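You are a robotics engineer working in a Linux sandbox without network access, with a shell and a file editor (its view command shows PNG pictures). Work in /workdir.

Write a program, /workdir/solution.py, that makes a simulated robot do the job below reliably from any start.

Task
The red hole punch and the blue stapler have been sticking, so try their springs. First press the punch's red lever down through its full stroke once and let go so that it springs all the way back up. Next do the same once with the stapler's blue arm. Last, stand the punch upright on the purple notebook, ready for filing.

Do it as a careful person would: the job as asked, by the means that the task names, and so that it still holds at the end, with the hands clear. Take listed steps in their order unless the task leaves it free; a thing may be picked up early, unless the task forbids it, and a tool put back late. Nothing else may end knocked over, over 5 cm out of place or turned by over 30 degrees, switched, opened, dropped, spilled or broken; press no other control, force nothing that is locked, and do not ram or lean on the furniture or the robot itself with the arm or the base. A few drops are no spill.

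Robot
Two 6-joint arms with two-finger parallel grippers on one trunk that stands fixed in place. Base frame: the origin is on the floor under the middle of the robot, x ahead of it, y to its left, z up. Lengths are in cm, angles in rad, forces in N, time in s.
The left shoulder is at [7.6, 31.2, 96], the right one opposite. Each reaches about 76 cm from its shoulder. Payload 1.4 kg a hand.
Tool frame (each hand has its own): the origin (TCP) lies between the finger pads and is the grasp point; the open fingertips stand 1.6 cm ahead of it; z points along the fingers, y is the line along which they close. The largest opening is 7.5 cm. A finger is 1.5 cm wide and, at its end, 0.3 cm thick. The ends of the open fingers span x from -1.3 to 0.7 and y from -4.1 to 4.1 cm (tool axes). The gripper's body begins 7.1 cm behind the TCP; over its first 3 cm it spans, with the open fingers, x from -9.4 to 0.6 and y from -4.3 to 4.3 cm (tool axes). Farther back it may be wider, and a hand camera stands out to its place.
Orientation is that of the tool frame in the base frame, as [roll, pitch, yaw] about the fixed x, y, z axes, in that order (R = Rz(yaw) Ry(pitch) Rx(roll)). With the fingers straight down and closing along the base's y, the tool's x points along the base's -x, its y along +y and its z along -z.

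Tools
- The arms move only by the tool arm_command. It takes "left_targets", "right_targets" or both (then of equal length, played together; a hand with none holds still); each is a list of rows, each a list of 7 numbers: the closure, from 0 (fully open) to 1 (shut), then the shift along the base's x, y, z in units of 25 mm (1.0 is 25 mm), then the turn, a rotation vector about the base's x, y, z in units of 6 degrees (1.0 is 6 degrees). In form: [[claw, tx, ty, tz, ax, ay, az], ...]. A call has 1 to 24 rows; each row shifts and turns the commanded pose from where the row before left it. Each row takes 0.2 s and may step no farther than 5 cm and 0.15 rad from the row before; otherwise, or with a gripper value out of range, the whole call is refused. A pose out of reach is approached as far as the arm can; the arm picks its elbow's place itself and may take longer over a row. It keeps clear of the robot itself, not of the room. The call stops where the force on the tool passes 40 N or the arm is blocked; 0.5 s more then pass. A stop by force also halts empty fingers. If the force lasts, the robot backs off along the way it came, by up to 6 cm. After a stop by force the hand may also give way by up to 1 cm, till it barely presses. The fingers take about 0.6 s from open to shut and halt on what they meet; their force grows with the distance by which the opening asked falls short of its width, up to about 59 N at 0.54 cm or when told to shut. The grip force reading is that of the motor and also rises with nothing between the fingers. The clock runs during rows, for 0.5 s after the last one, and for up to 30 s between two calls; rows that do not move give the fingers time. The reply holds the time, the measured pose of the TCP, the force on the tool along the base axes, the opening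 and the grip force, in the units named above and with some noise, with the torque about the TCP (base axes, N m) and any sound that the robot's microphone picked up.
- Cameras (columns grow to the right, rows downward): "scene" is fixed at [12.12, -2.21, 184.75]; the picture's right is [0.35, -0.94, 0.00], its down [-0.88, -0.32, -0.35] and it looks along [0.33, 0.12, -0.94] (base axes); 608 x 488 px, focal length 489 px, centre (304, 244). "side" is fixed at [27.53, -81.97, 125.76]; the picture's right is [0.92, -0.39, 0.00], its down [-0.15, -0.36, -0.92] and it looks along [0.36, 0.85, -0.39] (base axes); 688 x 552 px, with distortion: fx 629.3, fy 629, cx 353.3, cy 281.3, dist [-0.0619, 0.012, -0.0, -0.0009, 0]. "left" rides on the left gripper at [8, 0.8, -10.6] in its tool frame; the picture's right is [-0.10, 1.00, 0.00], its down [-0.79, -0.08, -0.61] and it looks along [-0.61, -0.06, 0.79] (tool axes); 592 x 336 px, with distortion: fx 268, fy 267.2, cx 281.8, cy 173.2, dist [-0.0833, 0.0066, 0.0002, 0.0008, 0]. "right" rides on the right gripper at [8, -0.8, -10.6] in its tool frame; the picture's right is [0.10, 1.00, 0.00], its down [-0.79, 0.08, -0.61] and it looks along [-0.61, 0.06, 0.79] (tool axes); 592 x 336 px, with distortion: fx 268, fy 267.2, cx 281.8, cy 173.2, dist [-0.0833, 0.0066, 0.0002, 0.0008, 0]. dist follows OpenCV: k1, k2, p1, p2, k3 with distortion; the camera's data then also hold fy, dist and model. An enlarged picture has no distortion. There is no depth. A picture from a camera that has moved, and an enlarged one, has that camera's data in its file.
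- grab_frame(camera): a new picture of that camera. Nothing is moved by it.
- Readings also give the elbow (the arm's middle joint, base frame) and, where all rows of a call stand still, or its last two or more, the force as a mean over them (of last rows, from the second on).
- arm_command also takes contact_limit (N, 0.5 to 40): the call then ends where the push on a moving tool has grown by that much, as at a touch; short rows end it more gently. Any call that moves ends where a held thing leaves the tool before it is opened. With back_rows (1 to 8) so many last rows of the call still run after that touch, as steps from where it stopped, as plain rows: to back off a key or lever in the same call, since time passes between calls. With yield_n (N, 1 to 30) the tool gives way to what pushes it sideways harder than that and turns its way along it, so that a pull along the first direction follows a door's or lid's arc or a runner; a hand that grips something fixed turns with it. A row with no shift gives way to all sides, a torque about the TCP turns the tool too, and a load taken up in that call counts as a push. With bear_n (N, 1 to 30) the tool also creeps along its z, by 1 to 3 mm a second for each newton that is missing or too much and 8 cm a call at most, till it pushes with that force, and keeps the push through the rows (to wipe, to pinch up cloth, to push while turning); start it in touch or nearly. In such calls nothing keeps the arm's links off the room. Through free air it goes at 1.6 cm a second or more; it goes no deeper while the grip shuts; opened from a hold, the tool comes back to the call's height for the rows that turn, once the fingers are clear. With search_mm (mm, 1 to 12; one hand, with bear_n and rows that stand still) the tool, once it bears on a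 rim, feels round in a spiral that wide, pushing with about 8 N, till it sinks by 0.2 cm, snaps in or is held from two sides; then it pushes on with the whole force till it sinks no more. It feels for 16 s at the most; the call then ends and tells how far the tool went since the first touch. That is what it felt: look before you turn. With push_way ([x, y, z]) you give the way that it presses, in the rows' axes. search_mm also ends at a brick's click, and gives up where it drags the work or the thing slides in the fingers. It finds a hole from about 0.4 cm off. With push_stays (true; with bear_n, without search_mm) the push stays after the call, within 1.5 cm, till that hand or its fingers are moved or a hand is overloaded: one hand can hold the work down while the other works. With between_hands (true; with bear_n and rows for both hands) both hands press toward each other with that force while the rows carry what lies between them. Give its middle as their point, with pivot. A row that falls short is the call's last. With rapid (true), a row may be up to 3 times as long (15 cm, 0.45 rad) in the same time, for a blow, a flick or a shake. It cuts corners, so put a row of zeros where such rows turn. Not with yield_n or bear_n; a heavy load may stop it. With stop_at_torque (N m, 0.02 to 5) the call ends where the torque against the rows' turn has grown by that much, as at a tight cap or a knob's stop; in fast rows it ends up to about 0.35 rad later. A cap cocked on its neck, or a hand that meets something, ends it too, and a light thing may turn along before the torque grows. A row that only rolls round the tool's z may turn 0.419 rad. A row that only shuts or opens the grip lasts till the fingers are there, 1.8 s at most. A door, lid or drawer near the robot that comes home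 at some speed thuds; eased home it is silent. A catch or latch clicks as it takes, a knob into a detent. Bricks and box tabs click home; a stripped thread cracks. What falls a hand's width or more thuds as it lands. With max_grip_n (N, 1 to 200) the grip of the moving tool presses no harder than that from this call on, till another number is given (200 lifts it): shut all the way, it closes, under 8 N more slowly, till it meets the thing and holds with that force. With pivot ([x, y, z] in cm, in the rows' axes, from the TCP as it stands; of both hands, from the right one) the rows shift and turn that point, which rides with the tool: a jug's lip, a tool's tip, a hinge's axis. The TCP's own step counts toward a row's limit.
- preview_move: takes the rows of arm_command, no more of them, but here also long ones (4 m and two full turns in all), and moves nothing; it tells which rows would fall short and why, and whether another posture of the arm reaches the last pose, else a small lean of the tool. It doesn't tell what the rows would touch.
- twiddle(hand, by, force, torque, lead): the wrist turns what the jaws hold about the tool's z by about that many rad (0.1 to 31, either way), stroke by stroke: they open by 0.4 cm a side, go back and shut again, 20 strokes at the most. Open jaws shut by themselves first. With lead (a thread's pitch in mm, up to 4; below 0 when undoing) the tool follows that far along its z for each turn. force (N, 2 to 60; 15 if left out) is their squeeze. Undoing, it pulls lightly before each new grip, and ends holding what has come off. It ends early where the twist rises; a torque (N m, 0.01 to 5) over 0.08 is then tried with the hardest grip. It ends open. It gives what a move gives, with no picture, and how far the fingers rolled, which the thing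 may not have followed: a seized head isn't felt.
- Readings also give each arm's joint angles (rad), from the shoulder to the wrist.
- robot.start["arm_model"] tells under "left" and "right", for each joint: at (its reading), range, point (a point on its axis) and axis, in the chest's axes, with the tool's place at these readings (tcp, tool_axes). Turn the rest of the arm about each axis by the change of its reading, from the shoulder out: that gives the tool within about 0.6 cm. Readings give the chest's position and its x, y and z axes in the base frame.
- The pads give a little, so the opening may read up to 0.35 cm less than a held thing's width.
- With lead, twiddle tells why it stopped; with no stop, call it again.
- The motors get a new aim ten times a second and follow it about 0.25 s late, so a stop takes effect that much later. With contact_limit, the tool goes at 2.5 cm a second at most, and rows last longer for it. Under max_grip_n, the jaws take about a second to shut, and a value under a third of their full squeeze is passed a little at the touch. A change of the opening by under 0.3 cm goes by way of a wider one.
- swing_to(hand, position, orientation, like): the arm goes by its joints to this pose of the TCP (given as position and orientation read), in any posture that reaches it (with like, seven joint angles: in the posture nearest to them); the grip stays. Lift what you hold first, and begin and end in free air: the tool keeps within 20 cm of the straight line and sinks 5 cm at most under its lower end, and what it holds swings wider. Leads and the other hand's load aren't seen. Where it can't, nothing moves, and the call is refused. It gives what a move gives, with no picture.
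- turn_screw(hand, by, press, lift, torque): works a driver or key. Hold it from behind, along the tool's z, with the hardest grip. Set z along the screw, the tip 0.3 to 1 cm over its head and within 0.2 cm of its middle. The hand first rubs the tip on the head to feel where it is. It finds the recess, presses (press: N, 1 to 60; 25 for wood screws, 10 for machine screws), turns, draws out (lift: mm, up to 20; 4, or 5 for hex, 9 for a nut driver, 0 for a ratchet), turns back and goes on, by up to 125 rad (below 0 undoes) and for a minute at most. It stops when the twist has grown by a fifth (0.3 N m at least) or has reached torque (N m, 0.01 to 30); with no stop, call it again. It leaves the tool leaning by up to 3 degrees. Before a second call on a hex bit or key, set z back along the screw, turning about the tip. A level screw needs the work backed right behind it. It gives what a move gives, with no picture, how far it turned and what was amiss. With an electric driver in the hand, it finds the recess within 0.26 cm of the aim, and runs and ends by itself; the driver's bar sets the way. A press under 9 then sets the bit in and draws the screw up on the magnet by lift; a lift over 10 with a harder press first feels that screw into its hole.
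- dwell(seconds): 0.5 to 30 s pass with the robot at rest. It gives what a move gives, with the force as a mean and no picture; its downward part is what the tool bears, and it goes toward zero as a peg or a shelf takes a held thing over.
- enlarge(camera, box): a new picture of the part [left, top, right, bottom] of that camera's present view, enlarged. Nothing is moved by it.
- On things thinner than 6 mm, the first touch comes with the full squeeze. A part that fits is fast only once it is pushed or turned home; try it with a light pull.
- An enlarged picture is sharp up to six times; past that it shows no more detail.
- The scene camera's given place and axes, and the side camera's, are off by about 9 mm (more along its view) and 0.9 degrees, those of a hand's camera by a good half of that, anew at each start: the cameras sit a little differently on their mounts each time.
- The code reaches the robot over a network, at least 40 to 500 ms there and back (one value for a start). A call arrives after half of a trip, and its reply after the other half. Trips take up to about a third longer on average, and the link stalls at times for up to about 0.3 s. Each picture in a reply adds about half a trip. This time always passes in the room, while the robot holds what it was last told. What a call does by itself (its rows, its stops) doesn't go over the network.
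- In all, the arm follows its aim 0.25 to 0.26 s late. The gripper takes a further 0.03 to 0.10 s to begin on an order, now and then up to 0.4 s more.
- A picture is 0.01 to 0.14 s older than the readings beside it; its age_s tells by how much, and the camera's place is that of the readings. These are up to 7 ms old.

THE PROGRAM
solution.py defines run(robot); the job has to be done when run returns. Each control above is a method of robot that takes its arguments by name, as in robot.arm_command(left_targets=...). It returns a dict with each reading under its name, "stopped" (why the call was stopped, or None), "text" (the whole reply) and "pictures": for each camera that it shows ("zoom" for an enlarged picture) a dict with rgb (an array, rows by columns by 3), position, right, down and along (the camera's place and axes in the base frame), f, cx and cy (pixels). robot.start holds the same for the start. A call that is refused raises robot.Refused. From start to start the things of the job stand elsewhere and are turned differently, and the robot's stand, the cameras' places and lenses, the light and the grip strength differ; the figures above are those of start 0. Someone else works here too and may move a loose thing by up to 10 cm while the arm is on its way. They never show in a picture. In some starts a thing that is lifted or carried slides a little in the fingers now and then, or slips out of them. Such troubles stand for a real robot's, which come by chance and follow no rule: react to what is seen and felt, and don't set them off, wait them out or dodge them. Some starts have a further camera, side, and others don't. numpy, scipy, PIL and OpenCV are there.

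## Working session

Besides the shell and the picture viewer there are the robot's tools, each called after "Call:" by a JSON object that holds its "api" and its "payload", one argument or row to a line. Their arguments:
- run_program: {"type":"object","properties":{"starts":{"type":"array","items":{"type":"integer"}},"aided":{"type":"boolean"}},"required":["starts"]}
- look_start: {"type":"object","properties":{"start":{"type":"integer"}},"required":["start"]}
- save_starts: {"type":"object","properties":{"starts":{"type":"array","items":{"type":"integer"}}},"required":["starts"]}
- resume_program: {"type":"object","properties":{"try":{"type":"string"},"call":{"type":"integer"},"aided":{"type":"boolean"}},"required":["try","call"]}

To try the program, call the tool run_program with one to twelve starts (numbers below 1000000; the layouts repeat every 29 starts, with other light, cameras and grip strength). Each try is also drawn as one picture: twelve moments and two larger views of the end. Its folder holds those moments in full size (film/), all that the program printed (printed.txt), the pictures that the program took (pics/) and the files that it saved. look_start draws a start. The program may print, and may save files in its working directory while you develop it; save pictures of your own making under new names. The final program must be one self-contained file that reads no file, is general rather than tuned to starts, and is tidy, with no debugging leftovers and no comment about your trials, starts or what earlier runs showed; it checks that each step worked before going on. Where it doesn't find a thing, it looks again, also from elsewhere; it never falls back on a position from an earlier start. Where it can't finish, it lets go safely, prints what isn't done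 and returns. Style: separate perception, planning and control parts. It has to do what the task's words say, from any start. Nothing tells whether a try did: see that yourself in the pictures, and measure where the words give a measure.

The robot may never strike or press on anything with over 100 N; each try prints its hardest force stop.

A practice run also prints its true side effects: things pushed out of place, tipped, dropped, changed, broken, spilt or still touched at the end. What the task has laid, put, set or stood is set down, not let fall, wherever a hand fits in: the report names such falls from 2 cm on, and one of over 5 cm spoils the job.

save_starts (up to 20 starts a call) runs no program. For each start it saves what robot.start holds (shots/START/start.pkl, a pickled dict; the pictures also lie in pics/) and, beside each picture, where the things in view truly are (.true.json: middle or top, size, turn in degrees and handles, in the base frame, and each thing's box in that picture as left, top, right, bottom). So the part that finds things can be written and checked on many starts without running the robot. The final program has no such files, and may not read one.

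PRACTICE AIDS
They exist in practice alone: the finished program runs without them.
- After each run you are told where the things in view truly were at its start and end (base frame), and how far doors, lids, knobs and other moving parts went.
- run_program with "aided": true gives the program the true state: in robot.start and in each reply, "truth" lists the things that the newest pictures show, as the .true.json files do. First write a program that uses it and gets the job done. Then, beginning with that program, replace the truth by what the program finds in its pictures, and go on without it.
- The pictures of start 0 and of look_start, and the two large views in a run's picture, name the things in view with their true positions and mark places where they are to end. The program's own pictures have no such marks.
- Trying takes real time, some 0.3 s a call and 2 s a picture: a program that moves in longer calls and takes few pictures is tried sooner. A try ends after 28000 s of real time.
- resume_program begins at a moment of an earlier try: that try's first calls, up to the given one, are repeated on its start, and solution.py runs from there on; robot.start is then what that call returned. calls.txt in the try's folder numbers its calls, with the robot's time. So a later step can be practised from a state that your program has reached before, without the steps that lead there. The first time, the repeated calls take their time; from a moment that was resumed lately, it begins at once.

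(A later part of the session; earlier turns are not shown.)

```bash
cd /workdir && cat src/b_perception.py
```

```text
# ============================================================================ perception

TOP_HEIGHT = 80.0
WORK_AREA = np.array([[30.0, -70.0], [100.0, 70.0]])
GOOD_MATCH = 0.78

Doubt = namedtuple("Doubt", "place height yaw lever skew")
SURVEY_DOUBT = Doubt(4.0, 0.05, 15 * DEG, 1e-4, 1e-4)
FIRST_DOUBT = Doubt(3.0, 0.6, 5 * DEG, 1e-4, 3 * DEG)
CLOSE_DOUBT = Doubt(0.6, 0.4, 3 * DEG, 1e-4, 1.5 * DEG)
HELD_DOUBT = Doubt(1.0, 0.5, 10 * DEG, 1e-4, 6 * DEG)


class View:
    """A picture freed of distortion and colour cast, with its camera.

    For a hand camera, tool is the hand's pose as read, and shift corrects the camera's mount.
    """

    def __init__(self, picture, tool=None, opening=0.0, shift=(0, 0, 0)):
        focal = picture["f"]
        self.lens = np.array([[focal, 0, picture["cx"] - 0.5],
                              [0, picture.get("fy", focal), picture["cy"] - 0.5], [0, 0, 1]])
        rgb = np.asarray(picture["rgb"], np.float32) / 255
        if picture.get("dist") is not None:
            rgb = cv2.undistort(rgb, self.lens, np.asarray(picture["dist"], float))
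        rgb = cv2.GaussianBlur(rgb, (0, 0), 1.0)
        grey = rgb[np.ptp(rgb, axis=2) <= 0.3 * rgb.max(2)]
        if len(grey):
            tint = np.maximum(np.median(grey, 0), 1e-3)
            rgb *= tint.mean() / tint
        self.rgb = rgb
        self.hsv = cv2.cvtColor(rgb, cv2.COLOR_RGB2HSV)
        axes = np.column_stack([picture["right"], picture["down"], picture["along"]])
        self.pose = pose(Rotation.from_matrix(axes).as_matrix(), picture["position"])
        self.tool = tool
        self.hidden = np.ones(rgb.shape[:2], bool)
        self.hidden[2:-2, 2:-2] = False
        if tool is not None:
            self.pose = shifted(self.pose, tool[:3, :3] @ shift)
            own = [piece for side in (-1, 1) for piece in self.slices(finger_points(opening, side))]
            gripper = self.draw([apply(tool, piece) for piece in own + [RAIL]])
            self.hidden |= ndimage.binary_dilation(gripper, iterations=6)

    @staticmethod
    def slices(finger):
        """A finger's points as convex pieces, each between two neighbouring cross-sections."""
        levels = np.unique(finger[:, 2])
        return [finger[(finger[:, 2] >= low) & (finger[:, 2] <= high)] for low, high in zip(levels, levels[1:])]

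    def without(self, thing):
        """This view, with all that the thing covers counted as hidden."""
        corners = apply(thing.pose, np.vstack(thing.shape.coloured(0) + thing.shape.black))
        away = ndimage.distance_transform_edt(~self.draw([corners], self.skewed(thing.skew)))
        view = copy(self)
        view.hidden = self.hidden | (away < 2 + 0.6 * self.pixels_per_cm(thing.position))
        return view

    def skewed(self, skew):
        """The camera's pose if the hand is turned by skew from its reading."""
        if self.tool is None:
            return self.pose
        return turn_about(Rotation.from_rotvec(skew).as_matrix(), self.tool[:3, 3]) @ self.pose

    def project(self, points, camera=None):
        camera = self.pose if camera is None else camera
        local = (np.asarray(points, float) - camera[:3, 3]) @ camera[:3, :3]
        return local[..., :2] / np.maximum(local[..., 2:], 0.5) * np.diag(self.lens)[:2] + self.lens[:2, 2]

    def on_plane(self, pixels, height):
        """Where the rays through these pixels meet a level plane."""
        rays = np.column_stack([pixels, np.ones(len(pixels))]) @ np.linalg.inv(self.lens).T @ self.pose[:3, :3].T
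        return self.pose[:3, 3] + rays * (height - self.pose[2, 3]) / np.minimum(rays[:, 2:], -1e-3)

    def pixels_per_cm(self, point):
        return self.lens[0, 0] / max((point - self.pose[:3, 3]) @ self.pose[:3, 2], 5.0)

    def draw(self, pieces, camera=None):
        canvas = np.zeros(self.hidden.shape, np.uint8)
        for piece in pieces:
            corners = np.clip(self.project(piece, camera), -1e4, 1e4).round().astype(np.int32)
            cv2.fillConvexPoly(canvas, cv2.convexHull(corners), 1)
        return canvas > 0

    def blobs(self, shape):
        """Masks of the patches that have the shape's colour, the largest first; hidden parts join them."""
        hue, saturation, value = np.moveaxis(self.hsv, 2, 0)
        chroma = saturation * value
        mask = (np.abs(wrap((hue - shape.hue) * DEG)) < 22 * DEG) & (saturation > 0.22) & (chroma > 0.02)
        if mask.any():
            mask &= chroma > 0.3 * np.percentile(chroma[mask], 60)
        mask = ndimage.binary_opening(mask, np.ones((3, 3)))
        labels = ndimage.label(mask | ndimage.binary_erosion(self.hidden, iterations=2))[0] * mask
        sizes = np.bincount(labels.ravel())[1:]
        return [labels == k + 1 for k in np.argsort(-sizes)[:5] if sizes[k] > 40]


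def border(mask, skip=None, most=None):
    """Pixels along the border of a mask, without those under skip."""
    rings = cv2.findContours(mask.astype(np.uint8), cv2.RETR_LIST, cv2.CHAIN_APPROX_NONE)[0]
    points = np.vstack([np.zeros((0, 2), int)] + [ring[:, 0] for ring in rings if len(ring) > 20])
    if skip is not None:
        points = points[~skip[points[:, 1], points[:, 0]]]
    return points[::1 + len(points) // most if most else 1].astype(float)


def outside_by(points, corners):
    """How far each pixel lies outside the convex hull of the corners; negative inside."""
    hull = corners[cv2.convexHull(corners.astype(np.float32), returnPoints=False)[:, 0]]
    edges = np.roll(hull, -1, 0) - hull
    normals = edges[:, ::-1] * [1, -1] / (np.hypot(*edges.T)[:, None] + 1e-9)
    return (points @ normals.T - (hull * normals).sum(1)).max(1)


class Outline:
    """The borders of a thing's coloured and black parts in one view, to fit its shape to."""

    def __init__(self, view, shape, near):
        self.view, self.shape = view, shape
        self.scale = view.pixels_per_cm(near)
        centre = view.project(near)[::-1]
        blobs = [blob for blob in view.blobs(shape)
                 if np.hypot(*(np.argwhere(blob) - centre).T).min() < 14 * self.scale]
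        self.mask = np.zeros_like(view.hidden)
        for blob in blobs:
            if blob.sum() > 0.15 * blobs[0].sum():
                self.mask |= ndimage.binary_fill_holes(blob)
        if blobs and len(shape.coloured(0)) == 1:
            hull = cv2.convexHull(cv2.findNonZero(np.uint8(self.mask)))
            self.mask = cv2.fillConvexPoly(np.uint8(self.mask), hull, 1) > 0
        self.coloured = border(self.mask, view.hidden, 160)
        self.black = np.zeros((0, 2))
        if shape.black and blobs:
            away = ndimage.distance_transform_edt(~self.mask)
            value = view.hsv[..., 2]
            around = (away > 0) & (away < 5 * self.scale)
            dark = ndimage.binary_opening(value < 0.52 * np.percentile(value[around], 75), iterations=2)
            whole = ndimage.binary_propagation(away < 4, mask=dark | (away < 4))
            disc = cv2.getStructuringElement(cv2.MORPH_ELLIPSE, (2 * int(0.5 * self.scale) + 1,) * 2)
            whole = ndimage.binary_fill_holes(cv2.morphologyEx(np.uint8(whole), cv2.MORPH_CLOSE, disc))
            self.black = border(whole, view.hidden | (away < 6) | (away > 8 * self.scale), 120)

    def misses(self, values):
        """Distances in cm of the border points from the outline at these values."""
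        body, camera = pose(turn(Z, values[3]), values[:3]), self.view.skewed(values[5:])
        camera = np.linalg.inv(body) @ camera
        parts = ((self.coloured, self.shape.coloured(values[4]) + self.shape.chrome), (self.black, self.shape.black))
        return np.concatenate([np.min([outside_by(points, self.view.project(piece, camera)) for piece in pieces], 0)
                               for points, pieces in parts if len(points)]) / self.scale

    def fit(self, guess, spread):
        """The best pose near a guess that is this doubtful."""
        if len(self.coloured) < 25:
            return replace(guess, match=0.0, cost=np.inf)
        prior = np.r_[guess.position, guess.yaw, guess.angle, guess.skew]
        doubt = np.repeat(spread, (2, 1, 1, 1, 3))
        coloured = np.arange(len(self.coloured) + len(self.black)) < len(self.coloured)

        def residuals(steps, reach):
            misses = self.misses(prior + steps * doubt)
            softened = np.sign(misses) * np.sqrt(np.log1p((misses / reach) ** 2))
            weights = np.where(coloured, 1.0, 0.7 if reach < 1 else 0.0)
            return np.r_[softened * weights * min(reach, 0.5) * 5, steps]

        def settle(reaches, steps=np.zeros(8)):
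            for reach in reaches:
                result = least_squares(residuals, steps, args=(reach,), max_nfev=20, ftol=1e-4,
                                       jac=lambda at, r: slopes(residuals, at, 1e-3 / np.maximum(doubt, 0.1), r))
                steps = result.x
            return result

        result = min(settle((2.0, 0.4, 0.12)), settle((0.4, 0.12)), key=lambda each: each.cost)
        values = prior + result.x * doubt
        found = Thing(self.shape, values[:3], wrap(values[3]), values[4], values[5:], cost=result.cost)
        drawn = self.view.draw([apply(found.pose, piece) for piece in self.shape.coloured(found.angle)],
                               self.view.skewed(found.skew))
        seen, drawn = self.mask & ~self.view.hidden, drawn & ~self.view.hidden
        return replace(found, match=(drawn & seen).sum() / max(seen.sum() + 0.5 * (drawn & ~seen).sum(), 1))


def slopes(function, at, deltas, *args):
    """Jacobian by forward differences."""
    here = function(at, *args)
    return np.column_stack([(function(at + step, *args) - here) / step.sum() for step in np.diag(deltas)])


def spot(view, shape):
    """Rough pose of the patch that best suits the shape's colour and size, or None."""
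    best, least = None, 1.0
    for blob in view.blobs(shape):
        ring = view.on_plane(border(blob), TOP_HEIGHT + 0.75 * shape.size[2])[:, :2]
        if not len(ring):
            continue
        middle, sides, angle = cv2.minAreaRect(ring.astype(np.float32))
        misfit = abs(np.log(max(sides[0] * sides[1], 1e-3) / (shape.size[0] * shape.size[1])))
        if misfit < least and (WORK_AREA[0] < middle).all() and (middle < WORK_AREA[1]).all():
            best, least = Thing(shape, np.array([*middle, TOP_HEIGHT]), angle * DEG), misfit
    return best


def locate(view, rough):
    """Pose of a thing standing on the top, trying each way that it may be facing."""
    outline = Outline(view, rough.shape, rough.position)
    doubt = SURVEY_DOUBT if view.tool is None else SURVEY_DOUBT._replace(skew=FIRST_DOUBT.skew)
    fits = [outline.fit(replace(rough, yaw=rough.yaw + k * np.pi / 2), doubt)
            for k in range(4 if rough.shape.lever else 2)]
    return min(fits, key=lambda fit: fit.cost)


def find_near(view, thing):
    """A thing that may have been moved by a hand's width since it was seen, or None."""
    outline = Outline(view, thing.shape, thing.position)
    found = outline.fit(thing, FIRST_DOUBT._replace(place=2.0, height=1.2))
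    if found.match < 0.88:
        fits = [outline.fit(replace(thing, position=thing.position + shift), FIRST_DOUBT._replace(yaw=10 * DEG))
                for shift in grid((-7, 0, 7), (-7, 0, 7), [0])]
        fits = [fit for fit in fits if fit.match > 0.88 and np.linalg.norm(fit.skew - thing.skew) < 6 * DEG
                and np.linalg.norm(fit.position - thing.position) < 13]
        found = max([found, *fits], key=lambda fit: fit.match)
    return found if found.match > GOOD_MATCH else None


def find_held(view, expected):
    """The punch in the hand whose view this is, near the expected pose; its lean goes into the skew."""
    level = pose(turn(Z, yaw_of(expected)))
    skew = gap(expected, level)[1]
    position = apply(turn_about(Rotation.from_rotvec(skew).as_matrix(), view.tool[:3, 3]), expected[:3, 3])
    return Outline(view, PUNCH, position).fit(Thing(PUNCH, position, yaw_of(expected), skew=skew), HELD_DOUBT)


def mount_shift(views):
    """Correction of a hand camera's place, from where it sees the open fingertips.

    The views are from different places; what is dark in all of them is taken for fingers.
    """
    view = views[-1]
    light = np.max([each.hsv[..., 2] / np.median(each.hsv[..., 2]) for each in views], 0)
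    apexes = apply(view.tool, grid([0.7], (-3.85, 3.85), [1.55]))
    seen = []
    for u, v in view.project(apexes).astype(int):
        window = light[v - 28:v + 50, u - 28:u + 28]
        labels, count = ndimage.label(window < np.percentile(window, (8, 70)).mean())
        if not count:
            return None
        rows, columns = np.nonzero(labels == 1 + np.argmax(np.bincount(labels.ravel())[1:]))
        seen.append([u - 28 + columns[rows <= rows.min() + 2].mean(), v - 28.5 + rows.min()])
    result = least_squares(lambda shift: (view.project(apexes - view.tool[:3, :3] @ shift) - seen).ravel(), np.zeros(3))
    return result.x if np.abs(result.fun).max() < 2.0 and np.linalg.norm(result.x) < 2.2 else None


class Scene:
    """The things, and where the top is bare, from one view from above."""

    CELL = 0.4

    def __init__(self, view, things):
        self.things = {thing.shape: thing for thing in things}
        self.offset = np.zeros(3)
        punch = self.things[PUNCH]
        if self.things[NOTEBOOK].covers(punch.position):
            raised = view.on_plane(view.project([punch.position]), TOP_HEIGHT + NOTEBOOK.size[2])[0]
            self.things[PUNCH] = replace(punch, position=raised)
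        xs, ys = (np.arange(low, high, self.CELL) for low, high in WORK_AREA.T)
        cells = np.stack(np.meshgrid(xs, ys, [TOP_HEIGHT], indexing="ij"), -1)[:, :, 0]
        pixels = view.project(cells).astype(np.float32)

        def from_above(image):
            return cv2.remap(np.float32(image), pixels, None, cv2.INTER_LINEAR)

        pieces = [apply(thing.pose, piece) for thing in things
                  for piece in thing.shape.coloured(0) + thing.shape.black]
        known = ndimage.binary_dilation(from_above(view.draw(pieces)) > 0, iterations=3)
        seen = from_above(~view.hidden) > 0.99
        shade = np.log(from_above(view.rgb) + 0.01)
        slope = np.stack(np.gradient(shade, self.CELL, axis=(0, 1)))
        self.front = self.front_edge(slope[0], seen & ~known, cells, things)
        behind = cells[..., 0] - np.polyval(self.front, cells[..., 1])
        ring = ndimage.binary_dilation(known, iterations=8) & ~known & seen & (behind > 1)
        edges = np.linalg.norm(slope, axis=(0, 3))
        plain = (np.abs(shade - np.median(shade[ring], 0)).max(2) < 0.4) & (edges < 0.34) & seen
        labels, _ = ndimage.label(ndimage.binary_opening((plain | known) & (behind > 0.8), iterations=2))
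        bare = np.isin(labels, labels[known & (labels > 0)])
        labels, _ = ndimage.label(ndimage.binary_opening(~bare & (behind > 1.6)))
        clutter = (np.bincount(labels.ravel()) * self.CELL ** 2 > 6)[labels] & (labels > 0)
        self.to_clutter = ndimage.distance_transform_edt(~clutter) * self.CELL

    @staticmethod
    def front_edge(slope, usable, cells, things):
        """The line x = a y + b of the top's front edge: the first long edge in front of the things."""
        contrast = np.where(usable, np.linalg.norm(slope, axis=2), np.nan)
        xs, ys = cells[:, 0, 0], cells[0, :, 1]
        places = np.array([thing.position for thing in things])
        columns = np.flatnonzero((ys > places[:, 1].min() - 10) & (ys < places[:, 1].max() + 10))
        lines = []
        for lean, row in product(np.linspace(-0.1, 0.1, 21), np.flatnonzero(xs < places[:, 0].min() - 1)):
            rows = np.clip(np.round(row + lean * (columns - columns.mean())).astype(int), 0, len(xs) - 1)
            along = contrast[rows, columns]
            if np.isfinite(along).mean() > 0.3:
                lines.append((np.nanpercentile(along, 35), xs[row], lean))
        strong = [line for line in lines if line[0] > 0.11]
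        if not strong:
            return np.array([0, places[:, 0].min() - 4])
        nearest = max(line[1] for line in strong)
        _, x, lean = max(line for line in strong if line[1] > nearest - 1.2)
        return np.array([lean, x - lean * ys[columns].mean()])

    def __getitem__(self, shape):
        thing = self.things[shape]
        return replace(thing, position=thing.position + self.offset)

    def __setitem__(self, shape, thing):
        self.things[shape] = replace(thing, position=thing.position - self.offset)

    def from_clutter(self, points):
        """Level distance from whatever else stands on the top."""
        cells = ((points - self.offset)[..., :2] - WORK_AREA[0]) / self.CELL
        cells = np.clip(cells.round().astype(int), 0, np.array(self.to_clutter.shape) - 1)
        return self.to_clutter[cells[..., 0], cells[..., 1]]

    def from_edge(self, points):
        """How far behind the top's front edge the points lie."""
        local = points - self.offset
        return local[..., 0] - np.polyval(self.front, local[..., 1])
```

```bash
cd /workdir && cat dev/dbg.py dev/res.py dev/build.sh dev/t_plan.py dev/sum.py; ls dev runs
```

```text
# ---- development hooks
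import pickle, traceback
np.set_printoptions(precision=2, suppress=True, linewidth=220)
_D = {'n': 0, 'fits': [], 'truth': {}, 'scenes': [], 'start': None}
def log(*a):
    with open('log.txt', 'a') as f: print(*a, file=f)
_print = print
def print(*a, **k):
    _print(*a, **k)
    if 'file' not in k: _print('>>>', *a, file=open('log.txt', 'a'))
def _tr():
    T = _D['truth']; o = []
    if 'hole punch' in T: t = T['hole punch']; o.append(f"P{t['centre']} y{t['yaw']:.0f} t{t['tilt']}")
    if 'hole punch' in T and 'hole punch lever' in T and T['hole punch']['tilt']:
        l = T['hole punch lever']; v = np.array(l['centre']) - T['hole punch']['centre']; a = np.array(l['axis']); f = np.array([-a[1], a[0], 0])
        o.append(f"(far_down {np.degrees(np.arctan2(v @ f, v[2]) - np.arctan2(-1.03, 3.9)):.0f} side {np.degrees(np.arcsin(a[2])):.0f})")
    for n in ('hole punch lever', 'stapler arm'):
        if n in T: o.append(str(T[n]['now']))
    return ' '.join(o)
_call = Rig.call
def call(self, control, **kw):
    _D['n'] += 1
    r = _call(self, control, **kw)
    _D['truth'].update({t['name']: t for t in r.get('truth', [])})
    if r.get('pictures'): _D['pic'] = list(r['pictures'].values())[0]
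    if control in ('arm_command', 'swing_to'):
        sd = kw.get('hand') or ('left' if 'left_targets' in kw else 'right')
        d = np.sum(kw[sd + '_targets'], 0)[1:4] * 2.5 if control == 'arm_command' else 'swing'
        _D.setdefault('moves', []).append((_D['n'], control, sd, kw, {k[len(sd) + 1:]: v for k, v in r.items() if k.startswith(sd)}, r['stopped']))
        log(' ', _D['n'], sd[0], d, '->', np.array(r[sd + '_position']), 'F', np.array(r.get(sd + '_mean force', r[sd + '_wrist_force'])).round(1), 'w', r[sd + '_gripper_width'], f'sl{np.degrees(np.arcsin(-Rotation.from_euler("xyz", r[sd + "_orientation"]).as_matrix()[2, 2])):.0f}', _tr(), (r['stopped'] or '')[28:90])
    return r
Rig.call = call
_vinit = View.__init__
def vinit(self, picture, tool=None, opening=0.0, shift=(0, 0, 0)):
    _vinit(self, picture, tool, opening, shift); self.args = (picture, tool, opening, np.array(shift))
View.__init__ = vinit
def _true(sh):
    T = _D['truth']
    try:
        if sh is PUNCH: t = T['hole punch']; return np.r_[t['centre'][:2], t['foot_top_z'][0]], t['yaw']
        if sh is STAPLER:
            t = T['stapler arm']; a = np.array(t['axis']); y = np.array([-a[1], a[0], 0]); return np.r_[(np.array(t['pivot']) - 5.9 * y)[:2], 80], np.degrees(np.arctan2(a[1], a[0]))
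        t = T['notebook']; return np.r_[t['centre'][:2], 80], t['yaw']
    except KeyError: return None
_fit = Outline.fit
def fit(self, guess, spread):
    f = _fit(self, guess, spread)
    if self.view.tool is not None:
        t = _true(f.shape)
        log('FIT', _D['n'], f.shape.name, f.position, f'yaw {f.yaw/DEG:.1f} ang {f.angle/DEG:.1f} skew', f.skew / DEG, f'm {f.match:.2f} c {f.cost:.0f} mount', self.view.args[3], 'd', f.position - guess.position, *(('ERR', f.position - t[0], round(wrap(f.yaw - t[1] * DEG) / DEG, 1)) if t else ()))
        _D['fits'].append(dict(n=_D['n'], name=f.shape.name, guess=(guess.position, guess.yaw, guess.angle, guess.skew), spread=tuple(spread), found=(f.position, f.yaw, f.angle, f.skew), true=t, truth=dict(_D['truth'])))
    return f
Outline.fit = fit
_look = Arm.look
def look(self):
    v = _look(self); _D.setdefault('views', {})[_D['n']] = v.args; return v
Arm.look = look
_survey = Job.survey
def survey(self, *a):
    s = _survey(self, *a)
    log('SURVEY', _D['n'], *[f'{sh.name} {s[sh].position} y{s[sh].yaw/DEG:.0f} m{s[sh].match:.2f};' for sh in s.things], 'off', s.offset, 'front', s.front)
    return s
Job.survey = survey
_sinit = Scene.__init__
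def sinit(self, view, things):
    _sinit(self, view, things); _D['scenes'].append((view.args[0], [(t.shape.name, t.position, t.yaw) for t in things], dict(_D['truth'])))
Scene.__init__ = sinit
def gname(g):
    a = g.held[:3, 0] * np.sign(g.held[2, 1]); return f"d{np.degrees(np.arctan2(-a[1],-a[0])):.0f}/m{g.steepness/DEG:.0f}/{'u' if g.held[2,1]>0 else 'n'}"
_plan = Job.plan
def plan(self, *a):
    t = _plan(self, *a)
    if isinstance(t, Transfer):
        g = t.route[-1]; log('PLAN', t.side, gname(t.grasp), 'final' if t.grasp.firm else 'slide', g[:3, 3], f'yaw {np.degrees(np.arctan2(g[1,0],g[0,0])):.0f} h {t.route[0][2,3]-80:.1f}')
    elif isinstance(t, np.ndarray): log('PLAN new goal', t[:3, 3])
    else: log('PLAN', t[0], f'slope {np.degrees(np.arcsin(-t[1][2,2])):.0f} y_z {t[1][2,1]:.2f}')
    return t
Job.plan = plan
_run = run
def run(robot):
    _D['truth'].update({t['name']: t for t in robot.start.get('truth', [])})
    _D['start'] = {k: v for k, v in robot.start.items()}
    try: _run(robot)
    except Exception as e: log(traceback.format_exc()); _print("CRASH", repr(e))
    finally: _D.pop('pic', None); pickle.dump(_D, open('dump.pkl', 'wb'))

# ---- resume harness
import re as _re
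def resumed(robot, runname, upto):
    D = pickle.load(open(f'/workdir/runs/{runname}/dump.pkl', 'rb'))
    now = dict(robot.start); merged = {**D['start'], **now, 'pictures': D['start']['pictures']}
    class Proxy:
        start = merged
        def __getattr__(self, k): return getattr(robot, k)
    px = Proxy(); px.start = D['start']; job = Job(px); job.rig.readings.update({k: v for k, v in now.items()})
    _D['n'] = upto; _D['start'] = D['start']; _D['truth'].update({t['name']: t for t in now.get('truth', [])})
    for n, c, sd, kw, r, st in D['moves']:
        if n > upto: break
        arm = job.arms[sd]
        job.rig.readings.update({f'{sd}_{k}': v for k, v in r.items()})
        if c == 'swing_to': arm.command = pose(Rotation.from_euler('xyz', kw['orientation']).as_matrix(), kw['position'])
        else:
            for row in np.array(kw[sd + '_targets']):
                arm.command = pose(Rotation.from_rotvec(row[4:] * ROW_TURN).as_matrix() @ arm.command[:3, :3], arm.command[:3, 3] + row[1:4] * 2.5); arm.closure = row[0]
        if st: arm.command = arm.pose
    return job
def run(robot):
    try: experiment(robot)
    except Exception as e: log(traceback.format_exc()); _print("CRASH", repr(e))
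    finally: _D.pop('pic', None); pickle.dump(_D, open('dump.pkl', 'wb'))
#!/bin/sh
cd /workdir; cat src/*.py > dev/sol.py; cp dev/sol.py solution.py; for f in "$@"; do cat $f >> solution.py; done
import sys,pickle,json,glob,time; sys.path.insert(0,'dev')
from sol import *
np.set_printoptions(precision=1,suppress=True,linewidth=200)
GR=lever_grasps()
def gname(g):
    a=g.held[:3,0]*np.sign(g.held[2,1]); return f"d{np.degrees(np.arctan2(-a[1],-a[0])):.0f}/m{g.steepness/DEG:.0f}/{'u' if g.held[2,1]>0 else 'n'}"
def scene_of(i):
    s=pickle.load(open(f'shots/{i}/start.pkl','rb')); T={a['name']:a for a in json.load(open(f'shots/{i}/pics/000_scene.true.json'))['things']}
    v=View(s['pictures']['scene']); th=[locate(v,spot(v,sh)) for sh in THINGS]; S=Scene(v,th)
    S.offset=np.r_[np.array(T['hole punch']['centre'][:2])-th[0].position[:2],0]
    return {sd:Kinematics(s,sd) for sd in SIDES},S
def chain(K,S):
    out=[]
    for k in range(4):
        t=None
        for H in CLUTTER_HEIGHTS:
            t=Planner(K,GR,S,H).transfer()
            if t: break
        if not t: out.append('NONE'); break
        g=t.route[-1]; yaw=np.arctan2(g[1,0],g[0,0])
        out.append(f"{t.side[0]} {gname(t.grasp)}{'' if H>10 else ' LOW'} ->{g[:2,3]} b{wrap(yaw+np.pi/2)/DEG:.0f} h{t.route[0][2,3]-80:.0f}")
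        if t.grasp.firm: break
        S.things[PUNCH]=Thing(PUNCH,g[:3,3]-S.offset,yaw)
    return ' | '.join(out)
if __name__=='__main__':
    print(len(GR),' '.join(gname(g) for g in GR if g.held[0,3]>=0))
    for i in (list(map(int,sys.argv[1:])) or range(1,15)):
        K,S=scene_of(i); t0=time.time(); P=Planner(K,GR,S,10.5); o=[]
        for sh in (PUNCH,STAPLER):
            r=P.press(sh); o.append(r and f"{r[0][0]}{np.degrees(np.arcsin(-r[1][2,2])):.0f}/{np.degrees(np.arcsin(r[1][2,1])):.0f}")
        t1=time.time(); p=S[PUNCH]
        print(i,*o,p.position[:2],f'b{wrap(p.yaw+np.pi/2)/DEG:.0f}:',chain(K,S),f'{t1-t0:.1f}s {time.time()-t1:.1f}s')
"""sum.py RUN... : short account of aided runs"""
import sys,re,pickle,glob
for pat in sys.argv[1:]:
  for d in sorted(glob.glob(f'/workdir/runs/{pat}*'),key=lambda s:int(s.split('start')[1])):
    L=open(d+'/log.txt').read().splitlines(); out=[]; prev=[0,0]; peak=[None,None]; tilt=0; fz=[0,0]
    for l in L:
        if l.startswith('PLAN'): out.append(re.sub(r'\s+',' ',l[5:]).replace('slope ','s').replace('y_z ',''))
        elif l.startswith('>>>'): out.append(l[:110])
        elif l.startswith('Trace'): out.append('CRASH')
        m=re.match(r'\s+(\d+) [lr] .* F \[\s*(\S+)\s+(\S+)\s+(\S+)\s*\] w .* t(\d+)(?: \(.*?\))? *(\S*) *(\S*)(.*)',l)
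        if m:
            try: a=[float(m[6]),float(m[7])]
            except ValueError: a=[0,0]
            for k,full in enumerate((16,9)):
                if a[k]>0.3*full:
                    if peak[k] is None or a[k]>peak[k][0]: peak[k]=(a[k],float(m[4]),m[1])
                    fz[k]=max(fz[k],float(m[4]))
                elif peak[k]: out.append(f"{'PS'[k]}{peak[k][0]}@{peak[k][1]}N/{fz[k]}#{peak[k][2]}"); peak[k]=None; fz[k]=0
            t=int(m[5])
            if t>=12: tilt=max(tilt,t)
            elif tilt: out.append(f'tilt{tilt}#{m[1]}'); tilt=0
            if 'block' in l: out.append(f'BLOCK#{m[1]}')
    print(d.split('/')[-1],' | '.join(out))
dev:
build.sh
dbg.py
exp1.py
exp2.py
exp3.py
exp4.py
feas.py
fitgeo.py
fitgeo2.py
lg.sh
lib0.py
m.py
m1.png
m2.png
montage.py
mp.png
ms.png
only_survey.py
ov.py
refit.py
res.py
sol.py
src_v1
src_v2
sub.py
sum.py
t1.py
t_block.py
t_block2.py
t_block3.py
t_book.py
t_edge.py
t_final.py
t_k.py
t_map.py
t_perc.py
t_plan.py
t_press.py
t_refit.py
t_stiff.py
t_why.py
tips.py
tips2.py
x1.py
x2.py

runs:
002_start1
002_start9
003_start0
003_start13
003_start14
003_start3
003_start6
003_start8
004_start13
005_start13
006_start1
006_start2
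007_start2
007_start4
008_start0
008_start1
008_start10
008_start12
008_start13
008_start2
008_start3
008_start4
008_start5
008_start6
008_start7
008_start8
009_start13
010_start13
011_start13
011_start4
012_start12
013_start2
014_start2
015_start0
015_start1
015_start3
015_start5
015_start6
015_start7
016_start3
017_start3
018_start2
019_start1
020_start2
```

```bash
cd /workdir && cat dev/x2.py; cat runs/020_start2/log.txt | cut -c1-220 | head -60; cat dev/sub.py; cat dev/lg.sh
```

```text
CASE = dict(a=('014_start2', 69), b=('015_start1', 67))['a']
SQ = 15
def rel(a):
    T = _D['truth']; t = T['hole punch']; l = T['hole punch lever']; c = np.array(t['centre']); ax = np.array(l['axis']); v = np.array(l['centre']) - c
    v -= ax * (v @ ax); w = np.cross(ax, v); z = unit(3.9 * v - 1.03 * w * 1); z = unit(3.9 * v + 1.03 * (-w)); y = np.cross(z, ax)
    R = np.column_stack([ax, y, z]); P = pose(R, c - 1.9 * z); H = np.linalg.inv(P) @ a.pose
    log('   REL tcp', H[:3, 3], 'fingers', H[:3, 2], 'normal', H[:3, 1])
def experiment(robot):
    job = resumed(robot, *CASE[:2]); a = job.arms['left']; rel(a)
    try:
        a.set_opening(0, squeeze=SQ); rel(a)
        for k in range(3): a.steer([shifted(a.command, 3 * Z)], 1.0); rel(a)
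        a.set_opening(0); rel(a)
        for k in range(2): a.steer([shifted(a.command, 4 * Z)], 2.0); rel(a)
    except Setback as e: log(e)
   REL tcp [ 2.31 -2.88  5.7 ] fingers [-0.71 -0.14 -0.69] normal [ 0.71 -0.18 -0.68]
  70 l [0. 0. 0.] -> [67.53 25.59 86.94] F [0.3 0.4 0.8] w 2.89 sl41 P[66.9, 22.4, 82.7] y137 t9 (far_down -1 side 9) 1.1 -0.0 
   REL tcp [ 2.34 -2.68  5.9 ] fingers [-0.84 -0.12 -0.53] normal [ 0.54 -0.23 -0.81]
  71 l [0. 0. 3.] -> [67.17 25.17 88.47] F [ 0.  -2.2 -1.4] w 2.07 sl42 P[66.6, 22.1, 83.6] y144 t19 (far_down 1 side 19) -0.0 -0.0 
   REL tcp [ 2.86 -2.9   6.02] fingers [-0.92 -0.01 -0.39] normal [ 0.38 -0.25 -0.89]
  72 l [0. 0. 3.] -> [66.61 25.44 90.33] F [12.8 -0.4 -2.1] w 1.25 sl44 P[65.5, 23.1, 84.8] y151 t33 (far_down 2 side 33) -0.0 -0.0 
   REL tcp [ 3.18 -2.73  6.34] fingers [-0.98  0.07 -0.19] normal [ 0.16 -0.3  -0.94]
  73 l [0. 0. 3.] -> [66.   26.5  92.05] F [ 3.8  0.9 -1.7] w 0.94 sl48 P[64.8, 25.2, 86.0] y165 t43 (far_down 13 side 41) -0.0 -0.0 
   REL tcp [ 3.41 -2.69  6.48] fingers [-0.97  0.23 -0.09] normal [ 0.02 -0.27 -0.96]
  74 l [0. 0. 0.] -> [65.97 26.52 91.9 ] F [ 4.6  0.6 -2. ] w 0.9 sl48 P[64.7, 25.2, 85.9] y165 t43 (far_down 13 side 41) -0.0 -0.0 
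   REL tcp [ 3.33 -2.73  6.48] fingers [-0.97  0.23 -0.09] normal [ 0.02 -0.27 -0.96]
  75 l [0. 0. 4.] -> [65.92 26.5  96.27] F [-4.   0.3 -3. ] w 0.9 sl48 P[65.7, 25.3, 91.3] y168 t41 (far_down 16 side 38) -0.0 -0.0 
   REL tcp [ 3.09 -2.25  5.29] fingers [-0.95  0.29 -0.12] normal [ 0.04 -0.26 -0.96]
  76 l [0. 0. 4.] -> [65.97 26.51 96.52] F [ 2.7  0.2 -1.6] w 0.9 sl48 P[65.1, 25.3, 90.3] y167 t42 (far_down 15 side 40) -0.0 -0.0 
   REL tcp [ 3.53 -2.65  6.52] fingers [-0.96  0.26 -0.1 ] normal [ 0.02 -0.28 -0.96]
def sub(p,*pairs):
    p='/workdir/'+p; s=open(p).read()
    for a,b in pairs:
        assert s.count(a)==1,(p,s.count(a),a)
        s=s.replace(a,b)
    open(p,'w').write(s)
def between(p,a,b,new):
    p='/workdir/'+p; s=open(p).read(); i=s.index(a); j=s.index(b,i) if b else len(s)
    open(p,'w').write(s[:i]+new+s[j:])
#!/bin/sh
# lg.sh RUN FROM TO : log lines between two call numbers
awk -v a=$2 -v b=$3 '{n=($1 ~ /^[0-9]+$/)?$1:(($1=="FIT"||$1=="SURVEY")?$2:n); if(n>=a && n<=b) print}' /workdir/runs/$1/log.txt | sed -E 's/ +/ /g; s/\[ /[/g; s/ \]/]/g; s/mount \[[^]]*\] //; s/-0\.0 -0\.0//' | cut -c1-${4:-170}
```

```bash
cd /workdir && python3 dev/sum.py 015; grep -n "PLAN" runs/015_start3/log.txt; tail -n 75 runs/015_start3/log.txt | head -60 | cut -c1-200
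```

```text
015_start0 left s65 0.00 | >>> Trying again: the hole punch has been moved | left s70 0.00 | >>> Trying again: the hole punch is not to be seen where it was | left s70 0.00 | >>> Trying again: the hole punch is not to be seen where it was | left s70 0.00 | >>> Trying again: the hole punch is not to be seen where it was | left s70 0.00 | >>> Trying again: the hole punch is not to be seen where it was | left s70 0.00 | >>> Not done (the hole punch is not to be seen where it was): press the punch's lever; press the stapler's arm
015_start1 left s60 -0.50 | P16.0@16.7N/17.3#24 | left s65 0.00 | S9.0@4.4N/10.5#47 | left d-105/m35/n slide [55.18 22.34 80.02] yaw -30 h 0.0 | >>> Trying again: the left arm stopped: stopped in row 6 (left hand): the held thing left the tool; the comman | left d-90/m35/n slide [56.1 23.26 80.03] yaw -30 h 0.0 | >>> Trying again: the left arm stopped: stopped in row 12 (left hand): the held thing left the tool; the comma | right d-44/m0/u final [ 60.02 -20.91 81.32] yaw -70 h 13.8 | >>> Done.
015_start3 left s75 0.00 | P16.0@11.6N/17.2#22 | left s65 0.00 | S9.0@7.3N/12.7#45 | left d44/m10/n final [ 56.9 -21.11 81.28] yaw 180 h 13.8 | tilt13#67 | BLOCK#76 | tilt25#82 | left d44/m0/u final [ 55.17 -21.17 81.28] yaw -170 h 13.8 | >>> Trying again: the hole punch is not to be seen where it was | left d44/m0/u final [ 55.15 -21.16 81.28] yaw -170 h 13.8 | >>> Trying again: the hole punch is not to be seen where it was | >>> Trying again: swing_to was refused: it found no way there; nothing moved | left d44/m0/u final [ 55.17 -21.14 81.28] yaw -170 h 13.8 | >>> Trying again: the hole punch is not to be seen where it was | left d44/m0/u final [ 55.21 -20.44 81.28] yaw -170 h 13.8 | >>> Trying again: the hole punch is not to be seen where it was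 | left d44/m0/u final [ 55.18 -19.75 81.28] yaw -170 h 13.8 | >>> Not done (the hole punch is not to be seen where it was): stand the punch on the notebook
015_start5 left s60 0.00 | P16.0@16.0N/17.5#22 | left s60 0.00 | S9.0@7.3N/11.2#46 | left d59/m10/n final [ 61.1 -16.2 81.27] yaw 170 h 13.8 | tilt14#71 | >>> Done.
015_start6 left s70 0.00 | P16.0@17.1N/18.1#25 | left s60 0.00 | S9.0@7.7N/9.6#48 | right d-29/m10/n final [ 59.26 -23.92 81.26] yaw -80 h 13.8 | >>> Done.
015_start7 left s60 0.50 | >>> Trying again: the hole punch is not to be seen where it was | left s60 -0.50 | P16.0@15.6N/18.3#40 | left s60 0.50 | S9.0@5.3N/12.6#63 | left d15/m35/u slide [60.26 17.03 80.02] yaw -90 h 0.0 | tilt13#87 | right d15/m0/n final [ 66.15 -26.74 81.29] yaw -110 h 13.8 | tilt14#104 | >>> Done.
5:PLAN left slope 75 y_z 0.00
35:PLAN left slope 65 y_z 0.00
60:PLAN left d44/m10/n final [ 56.9  -21.11  81.28] yaw 180 h 13.8
90:PLAN left d44/m0/u final [ 55.17 -21.17  81.28] yaw -170 h 13.8
105:PLAN left d44/m0/u final [ 55.15 -21.16  81.28] yaw -170 h 13.8
119:PLAN left d44/m0/u final [ 55.17 -21.14  81.28] yaw -170 h 13.8
132:PLAN left d44/m0/u final [ 55.21 -20.44  81.28] yaw -170 h 13.8
146:PLAN left d44/m0/u final [ 55.18 -19.75  81.28] yaw -170 h 13.8
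  76 l [ 0.   0.  -0.8] -> [ 52.32 -17.73  91.11] F [ 0.6 -0.1 -0.6] w 0.91 sl11 P[56.0, -19.8, 83.8] y178 t5 (far_down 3 side 3) -0.0 -0.0 : the arm was blocked; the commanded pose is now the measure
  77 l [ 0.   0.  -0.8] -> [ 52.38 -17.75  90.97] F [0.1 0.5 0.2] w 0.91 sl10 P[56.2, -19.9, 83.7] y178 t4 (far_down 2 side 2) -0.0 -0.0 
  78 l [ 0.06 -0.02 -0.14] -> [ 52.48 -17.77  90.8 ] F [-1.2  1.5  0.4] w 0.91 sl10 P[56.3, -20.0, 83.6] y178 t3 (far_down 2 side 2) -0.0 -0.0 
  79 l [0. 0. 0.] -> [ 52.62 -17.91  91.77] F [-1.   0.7 -0.4] w 4.23 sl7 P[56.4, -19.9, 83.2] y177 t0 -0.0 -0.0 
  80 l [-4.4   4.32  3.4 ] -> [ 48.08 -13.69  92.66] F [ 6.5 -6.7 -6.8] w 4.23 sl8 P[52.8, -15.9, 83.5] y-172 t4 (far_down 5 side 0) -0.0 -0.0 
  81 l [0.   0.   3.84] -> [ 48.06 -13.53  96.34] F [-1.1  0.7 -5.6] w 4.23 sl7 P[52.2, -15.5, 85.7] y-176 t25 (far_down 24 side 7) -0.0 -0.0 
  82 l swing -> [22.12 52.14 99.8 ] F [2.5 2.5 0.8] w 4.23 sl75 P[54.3, -11.5, 82.9] y157 t8 (far_down -7 side -5) -0.0 -0.0 
  83 l [0. 0. 0.] -> [22.13 52.07 99.8 ] F [ 0.8  0.9 -0.5] w 7.49 sl75 P[54.3, -11.5, 82.9] y157 t8 (far_down -7 side -5) -0.0 -0.0 
SURVEY 85 hole punch [ 53.65 -11.55  80.02] y156 m0.93; stapler [58.91  9.87 80.  ] y-91 m0.97; notebook [ 56.64 -20.9   79.98] y100 m0.98; off [ 0.31 -1.07  0.  ] front [ 0.01 46.04]
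PLAN left d44/m0/u final [ 55.17 -21.17  81.28] yaw -170 h 13.8
  86 l swing -> [49.72 -1.26 97.45] F [ 1.3 -0.9  1.1] w 7.49 sl8 P[54.3, -11.5, 82.9] y157 t8 (far_down -7 side -5) -0.0 -0.0 
FIT 87 hole punch [ 53.63 -10.08  81.09] yaw 157.7 ang 0.0 skew [10.32  4.48  0.94] m 0.92 c 39 mount [ 0.46 -0.19  0.05] d [-0.02  1.47  1.08] ERR [-0.67  1.42  1.19] 0.7
  88 l [0. 0. 0.] -> [49.57 -1.28 97.09] F [ 0.5 -0.9  1.2] w 4.2 sl9 P[54.3, -11.5, 82.9] y157 t8 (far_down -7 side -5) -0.0 -0.0 
  89 l [-0.3   1.39 -8.28] -> [49.15 -0.14 89.59] F [-2.8  1.4  5.5] w 4.2 sl0 P[54.3, -11.5, 82.9] y157 t8 (far_down -7 side -5) -0.0 -0.0 
  90 l [ 0.12  0.25 -0.78] -> [49.26 -0.14 89.52] F [-2.8  1.3  3.1] w 4.2 sl0 P[54.3, -11.5, 82.9] y157 t8 (far_down -7 side -5) -0.0 -0.0 
FIT 91 hole punch [ 53.9  -10.55  81.26] yaw 158.2 ang 0.0 skew [10.67  3.77  0.9 ] m 0.75 c 44 mount [ 0.46 -0.19  0.05] d [ 0.27 -0.47  0.17] ERR [-0.4   0.95  1.36] 1.2
  92 l [ 1.28 -2.69 -0.97] -> [50.85 -2.71 88.8 ] F [-3.1  3.4  4.7] w 4.2 sl-2 P[54.3, -11.5, 82.9] y157 t8 (far_down -7 side -5) -0.0 -0.0 
  93 l [-0.31 -0.12 -0.25] -> [50.71 -2.94 88.73] F [0.8 0.  1.5] w 4.2 sl-2 P[54.3, -11.5, 82.9] y157 t8 (far_down -7 side -5) -0.0 -0.0 
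FIT 94 hole punch [ 53.73 -10.67  82.01] yaw 158.7 ang -0.0 skew [8.85 4.25 0.89] m 0.52 c 76 mount [ 0.46 -0.19  0.05] d [-0.17 -0.13  0.74] ERR [-0.57  0.83  2.11] 1.7
>>> Trying again: the hole punch is not to be seen where it was
  95 l [ 0.    0.   10.06] -> [50.53 -2.96 98.03] F [ 3.4 -1.4 -3.3] w 4.2 sl-3 P[54.3, -11.5, 82.9] y157 t8 (far_down -7 side -5) -0.0 -0.0 
  96 l swing -> [21.97 51.98 99.58] F [-0.1 -0.5 -2.1] w 4.2 sl76 P[54.3, -11.5, 82.9] y157 t8 (far_down -7 side -5) -0.0 -0.0 
  97 l [0. 0. 0.] -> [21.98 51.98 99.81] F [1.4 1.5 0.5] w 7.49 sl75 P[54.3, -11.5, 82.9] y157 t8 (far_down -7 side -5) -0.0 -0.0 
SURVEY 99 hole punch [ 53.62 -11.53  80.02] y156 m0.93; stapler [58.9   9.89 80.  ] y-91 m0.97; notebook [ 56.63 -20.89  79.98] y100 m0.98; off [ 0.3  -1.06  0.  ] front [ 0.01 46.04]
PLAN left d44/m0/u final [ 55.15 -21.16  81.28] yaw -170 h 13.8
  100 l swing -> [49.68 -1.25 97.44] F [-1.1  0.7  2.4] w 7.49 sl8 P[54.3, -11.5, 82.9] y157 t8 (far_down -7 side -5) -0.0 -0.0 
FIT 101 hole punch [ 53.76 -10.12  81.1 ] yaw 157.8 ang 0.0 skew [10.17  4.17  1.46] m 0.92 c 41 mount [ 0.45 -0.22  0.09] d [0.14 1.41 1.08] ERR [-0.54  1.38  1.2 ] 0.8
  102 l [0. 0. 0.] -> [49.56 -1.33 97.29] F [ 0.4 -0.4  2. ] w 4.2 sl9 P[54.3, -11.5, 82.9] y157 t8 (far_down -7 side -5) -0.0 -0.0 
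  103 l [-0.17  1.4  -8.48] -> [49.26  0.02 89.08] F [-1.7  0.1  2.6] w 4.2 sl0 P[54.3, -11.5, 82.9] y157 t8 (far_down -7 side -5) -0.0 -0.0 
FIT 104 hole punch [ 54.05 -10.61  81.3 ] yaw 158.5 ang 0.0 skew [9.84 3.61 1.34] m 0.72 c 40 mount [ 0.45 -0.22  0.09] d [ 0.29 -0.49  0.2 ] ERR [-0.25  0.89  1.4 ] 1.5
  105 l [ 1.39 -2.93 -0.5 ] -> [50.66 -2.78 88.83] F [-3.1  2.2  4.5] w 4.2 sl-2 P[54.3, -11.5, 82.9] y157 t8 (far_down -7 side -5) -0.0 -0.0 
FIT 106 hole punch [ 53.8  -10.84  81.95] yaw 159.0 ang -0.0 skew [8.22 4.35 1.45] m 0.53 c 81 mount [ 0.45 -0.22  0.09] d [-0.26 -0.23  0.65] ERR [-0.5   0.66  2.05] 2.0
>>> Trying again: the hole punch is not to be seen where it was
  107 l [0.   0.   8.74] -> [50.9  -2.9  97.01] F [ 3.6 -1.2 -2.7] w 4.2 sl-2 P[54.3, -11.5, 82.9] y157 t8 (far_down -7 side -5) -0.0 -0.0 
>>> Trying again: swing_to was refused: it found no way there; nothing moved
  109 l swing -> [22.2  52.23 99.93] F [2.6 3.9 2. ] w 4.2 sl75 P[54.3, -11.5, 82.9] y157 t8 (far_down -7 side -5) -0.0 -0.0 
  110 l [0. 0. 0.] -> [22.19 52.23 99.95] F [2.2 2.2 1.3] w 7.49 sl75 P[54.3, -11.5, 82.9] y157 t8 (far_down -7 side -5) -0.0 -0.0 
SURVEY 112 hole punch [ 53.65 -11.51  80.02] y156 m0.93; stapler [58.91  9.9  80.  ] y-91 m0.97; notebook [ 56.64 -20.87  79.98] y100 m0.98; off [ 0.31 -1.04  0.  ] front [ 0.01 46.04]
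PLAN left d44/m0/u final [ 55.17 -21.14  81.28] yaw -170 h 13.8
  113 l swing -> [49.66 -1.32 97.55] F [ 0.8 -0.9  2.2] w 7.49 sl8 P[54.3, -11.5, 82.9] y157 t8 (far_down -7 side -5) -0.0 -0.0 
FIT 114 hole punch [ 53.74 -10.06  81.15] yaw 157.9 ang 0.0 skew [10.21  4.24  1.48] m 0.92 c 39 mount [ 0.43 -0.19  0.09] d [0.09 1.45 1.13] ERR [-0.56  1.44  1.25] 0.9
  115 l [0. 0. 0.] -> [49.62 -1.35 97.5 ] F [ 0.6 -0.7  1.1] w 4.2 sl8 P[54.3, -11.5, 82.9] y157 t8 (far_down -7 side -5) -0.0 -0.0 
  116 l [-0.28  1.46 -8.64] -> [49.3  -0.05 89.25] F [-3.   0.7  3.8] w 4.2 sl0 P[54.3, -11.5, 82.9] y157 t8 (far_down -7 side -5) -0.0 -0.0 
FIT 117 hole punch [ 54.05 -10.54  81.29] yaw 158.3 ang 0.0 skew [10.6   3.43  1.48] m 0.74 c 45 mount [ 0.43 -0.19  0.09] d [ 0.31 -0.48  0.14] ERR [-0.25  0.96  1.39] 1.3
  118 l [ 1.38 -2.78 -0.68] -> [50.69 -2.67 88.57] F [-3.   3.7  5.6] w 4.2 sl-2 P[54.3, -11.5, 82.9] y157 t8 (far_down -7 side -5) -0.0 -0.0 
FIT 119 hole punch [ 53.88 -10.53  81.91] yaw 158.8 ang -0.0 skew [10.26  3.51  1.54] m 0.53 c 66 mount [ 0.43 -0.19  0.09] d [-0.17  0.01  0.62] ERR [-0.42  0.97  2.01] 1.8
>>> Trying again: the hole punch is not to be seen where it was
  120 l [0.   0.   9.08] -> [51.03 -2.71 96.88] F [ 2.8 -1.2 -3.6] w 4.2 sl-2 P[54.3, -11.5, 82.9] y157 t8 (far_down -7 side -5) -0.0 -0.0 
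  121 l swing -> [22.   51.97 99.58] F [ 1.5  0.9 -2.2] w 4.2 sl76 P[54.3, -11.5, 82.9] y157 t8 (far_down -7 side -5) -0.0 -0.0 
  122 l [0. 0. 0.] -> [21.99 51.94 99.72] F [ 0.3 -0.4 -1.6] w 7.49 sl76 P[54.3, -11.5, 82.9] y157 t8 (far_down -7 side -5) -0.0 -0.0 
SURVEY 124 hole punch [ 53.69 -10.82  80.02] y156 m0.93; stapler [58.94 10.6  80.  ] y-91 m0.97; notebook [ 56.68 -20.17  79.98] y100 m0.98; off [ 0.36 -0.34  0.  ] front [ 0.01 46.04]
PLAN left d44/m0/u final [ 55.21 -20.44  81.28] yaw -170 h 13.8
  125 l swing -> [49.7  -0.62 97.51] F [-0.3  0.8  2.9] w 7.49 sl9 P[54.3, -11.5, 82.9] y157 t8 (far_down -7 side -5) -0.0 -0.0 
FIT 126 hole punch [ 53.67 -10.09  80.96] yaw 157.7 ang 0.0 skew [10.24  4.37  1.1 ] m 0.91 c 36 mount [ 0.49 -0.04  0.06] d [-0.02  0.73  0.94] ERR [-0.63  1.41  1.06] 0.7
  127 l [0. 0. 0.] -> [49.59 -0.69 97.31] F [ 0.1 -0.4  1.9] w 4.2 sl9 P[54.3, -11.5, 82.9] y157 t8 (far_down -7 side -5) -0.0 -0.0 
  128 l [-0.27  0.79 -8.64] -> [49.41  0.18 89.57] F [-2.2  1.2  3.9] w 4.2 sl0 P[54.3, -11.5, 82.9] y157 t8 (far_down -7 side -5) -0.0 -0.0 
  129 l [-0.09 -0.08 -0.9 ] -> [49.49  0.14 89.37] F [-2.3 -0.1  3.1] w 4.2 sl0 P[54.3, -11.5, 82.9] y157 t8 (far_down -7 side -5) -0.0 -0.0 
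FIT 130 hole punch [ 54.   -10.57  81.35] yaw 157.9 ang 0.0 skew [10.88  3.36  1.14] m 0.72 c 45 mount [ 0.49 -0.04  0.06] d [ 0.33 -0.48  0.39] ERR [-0.3   0.93  1.45] 0.9
  131 l [ 1.2  -2.97 -0.73] -> [50.7  -2.76 88.76] F [-2.7  2.5  4.6] w 4.2 sl-2 P[54.3, -11.5, 82.9] y157 t8 (far_down -7 side -5) -0.0 -0.0 
FIT 132 hole punch [ 53.85 -10.58  82.05] yaw 158.7 ang -0.0 skew [9.06 3.92 1.01] m 0.52 c 71 mount [ 0.49 -0.04  0.06] d [-0.15 -0.02  0.69] ERR [-0.45  0.92  2.15] 1.7
```

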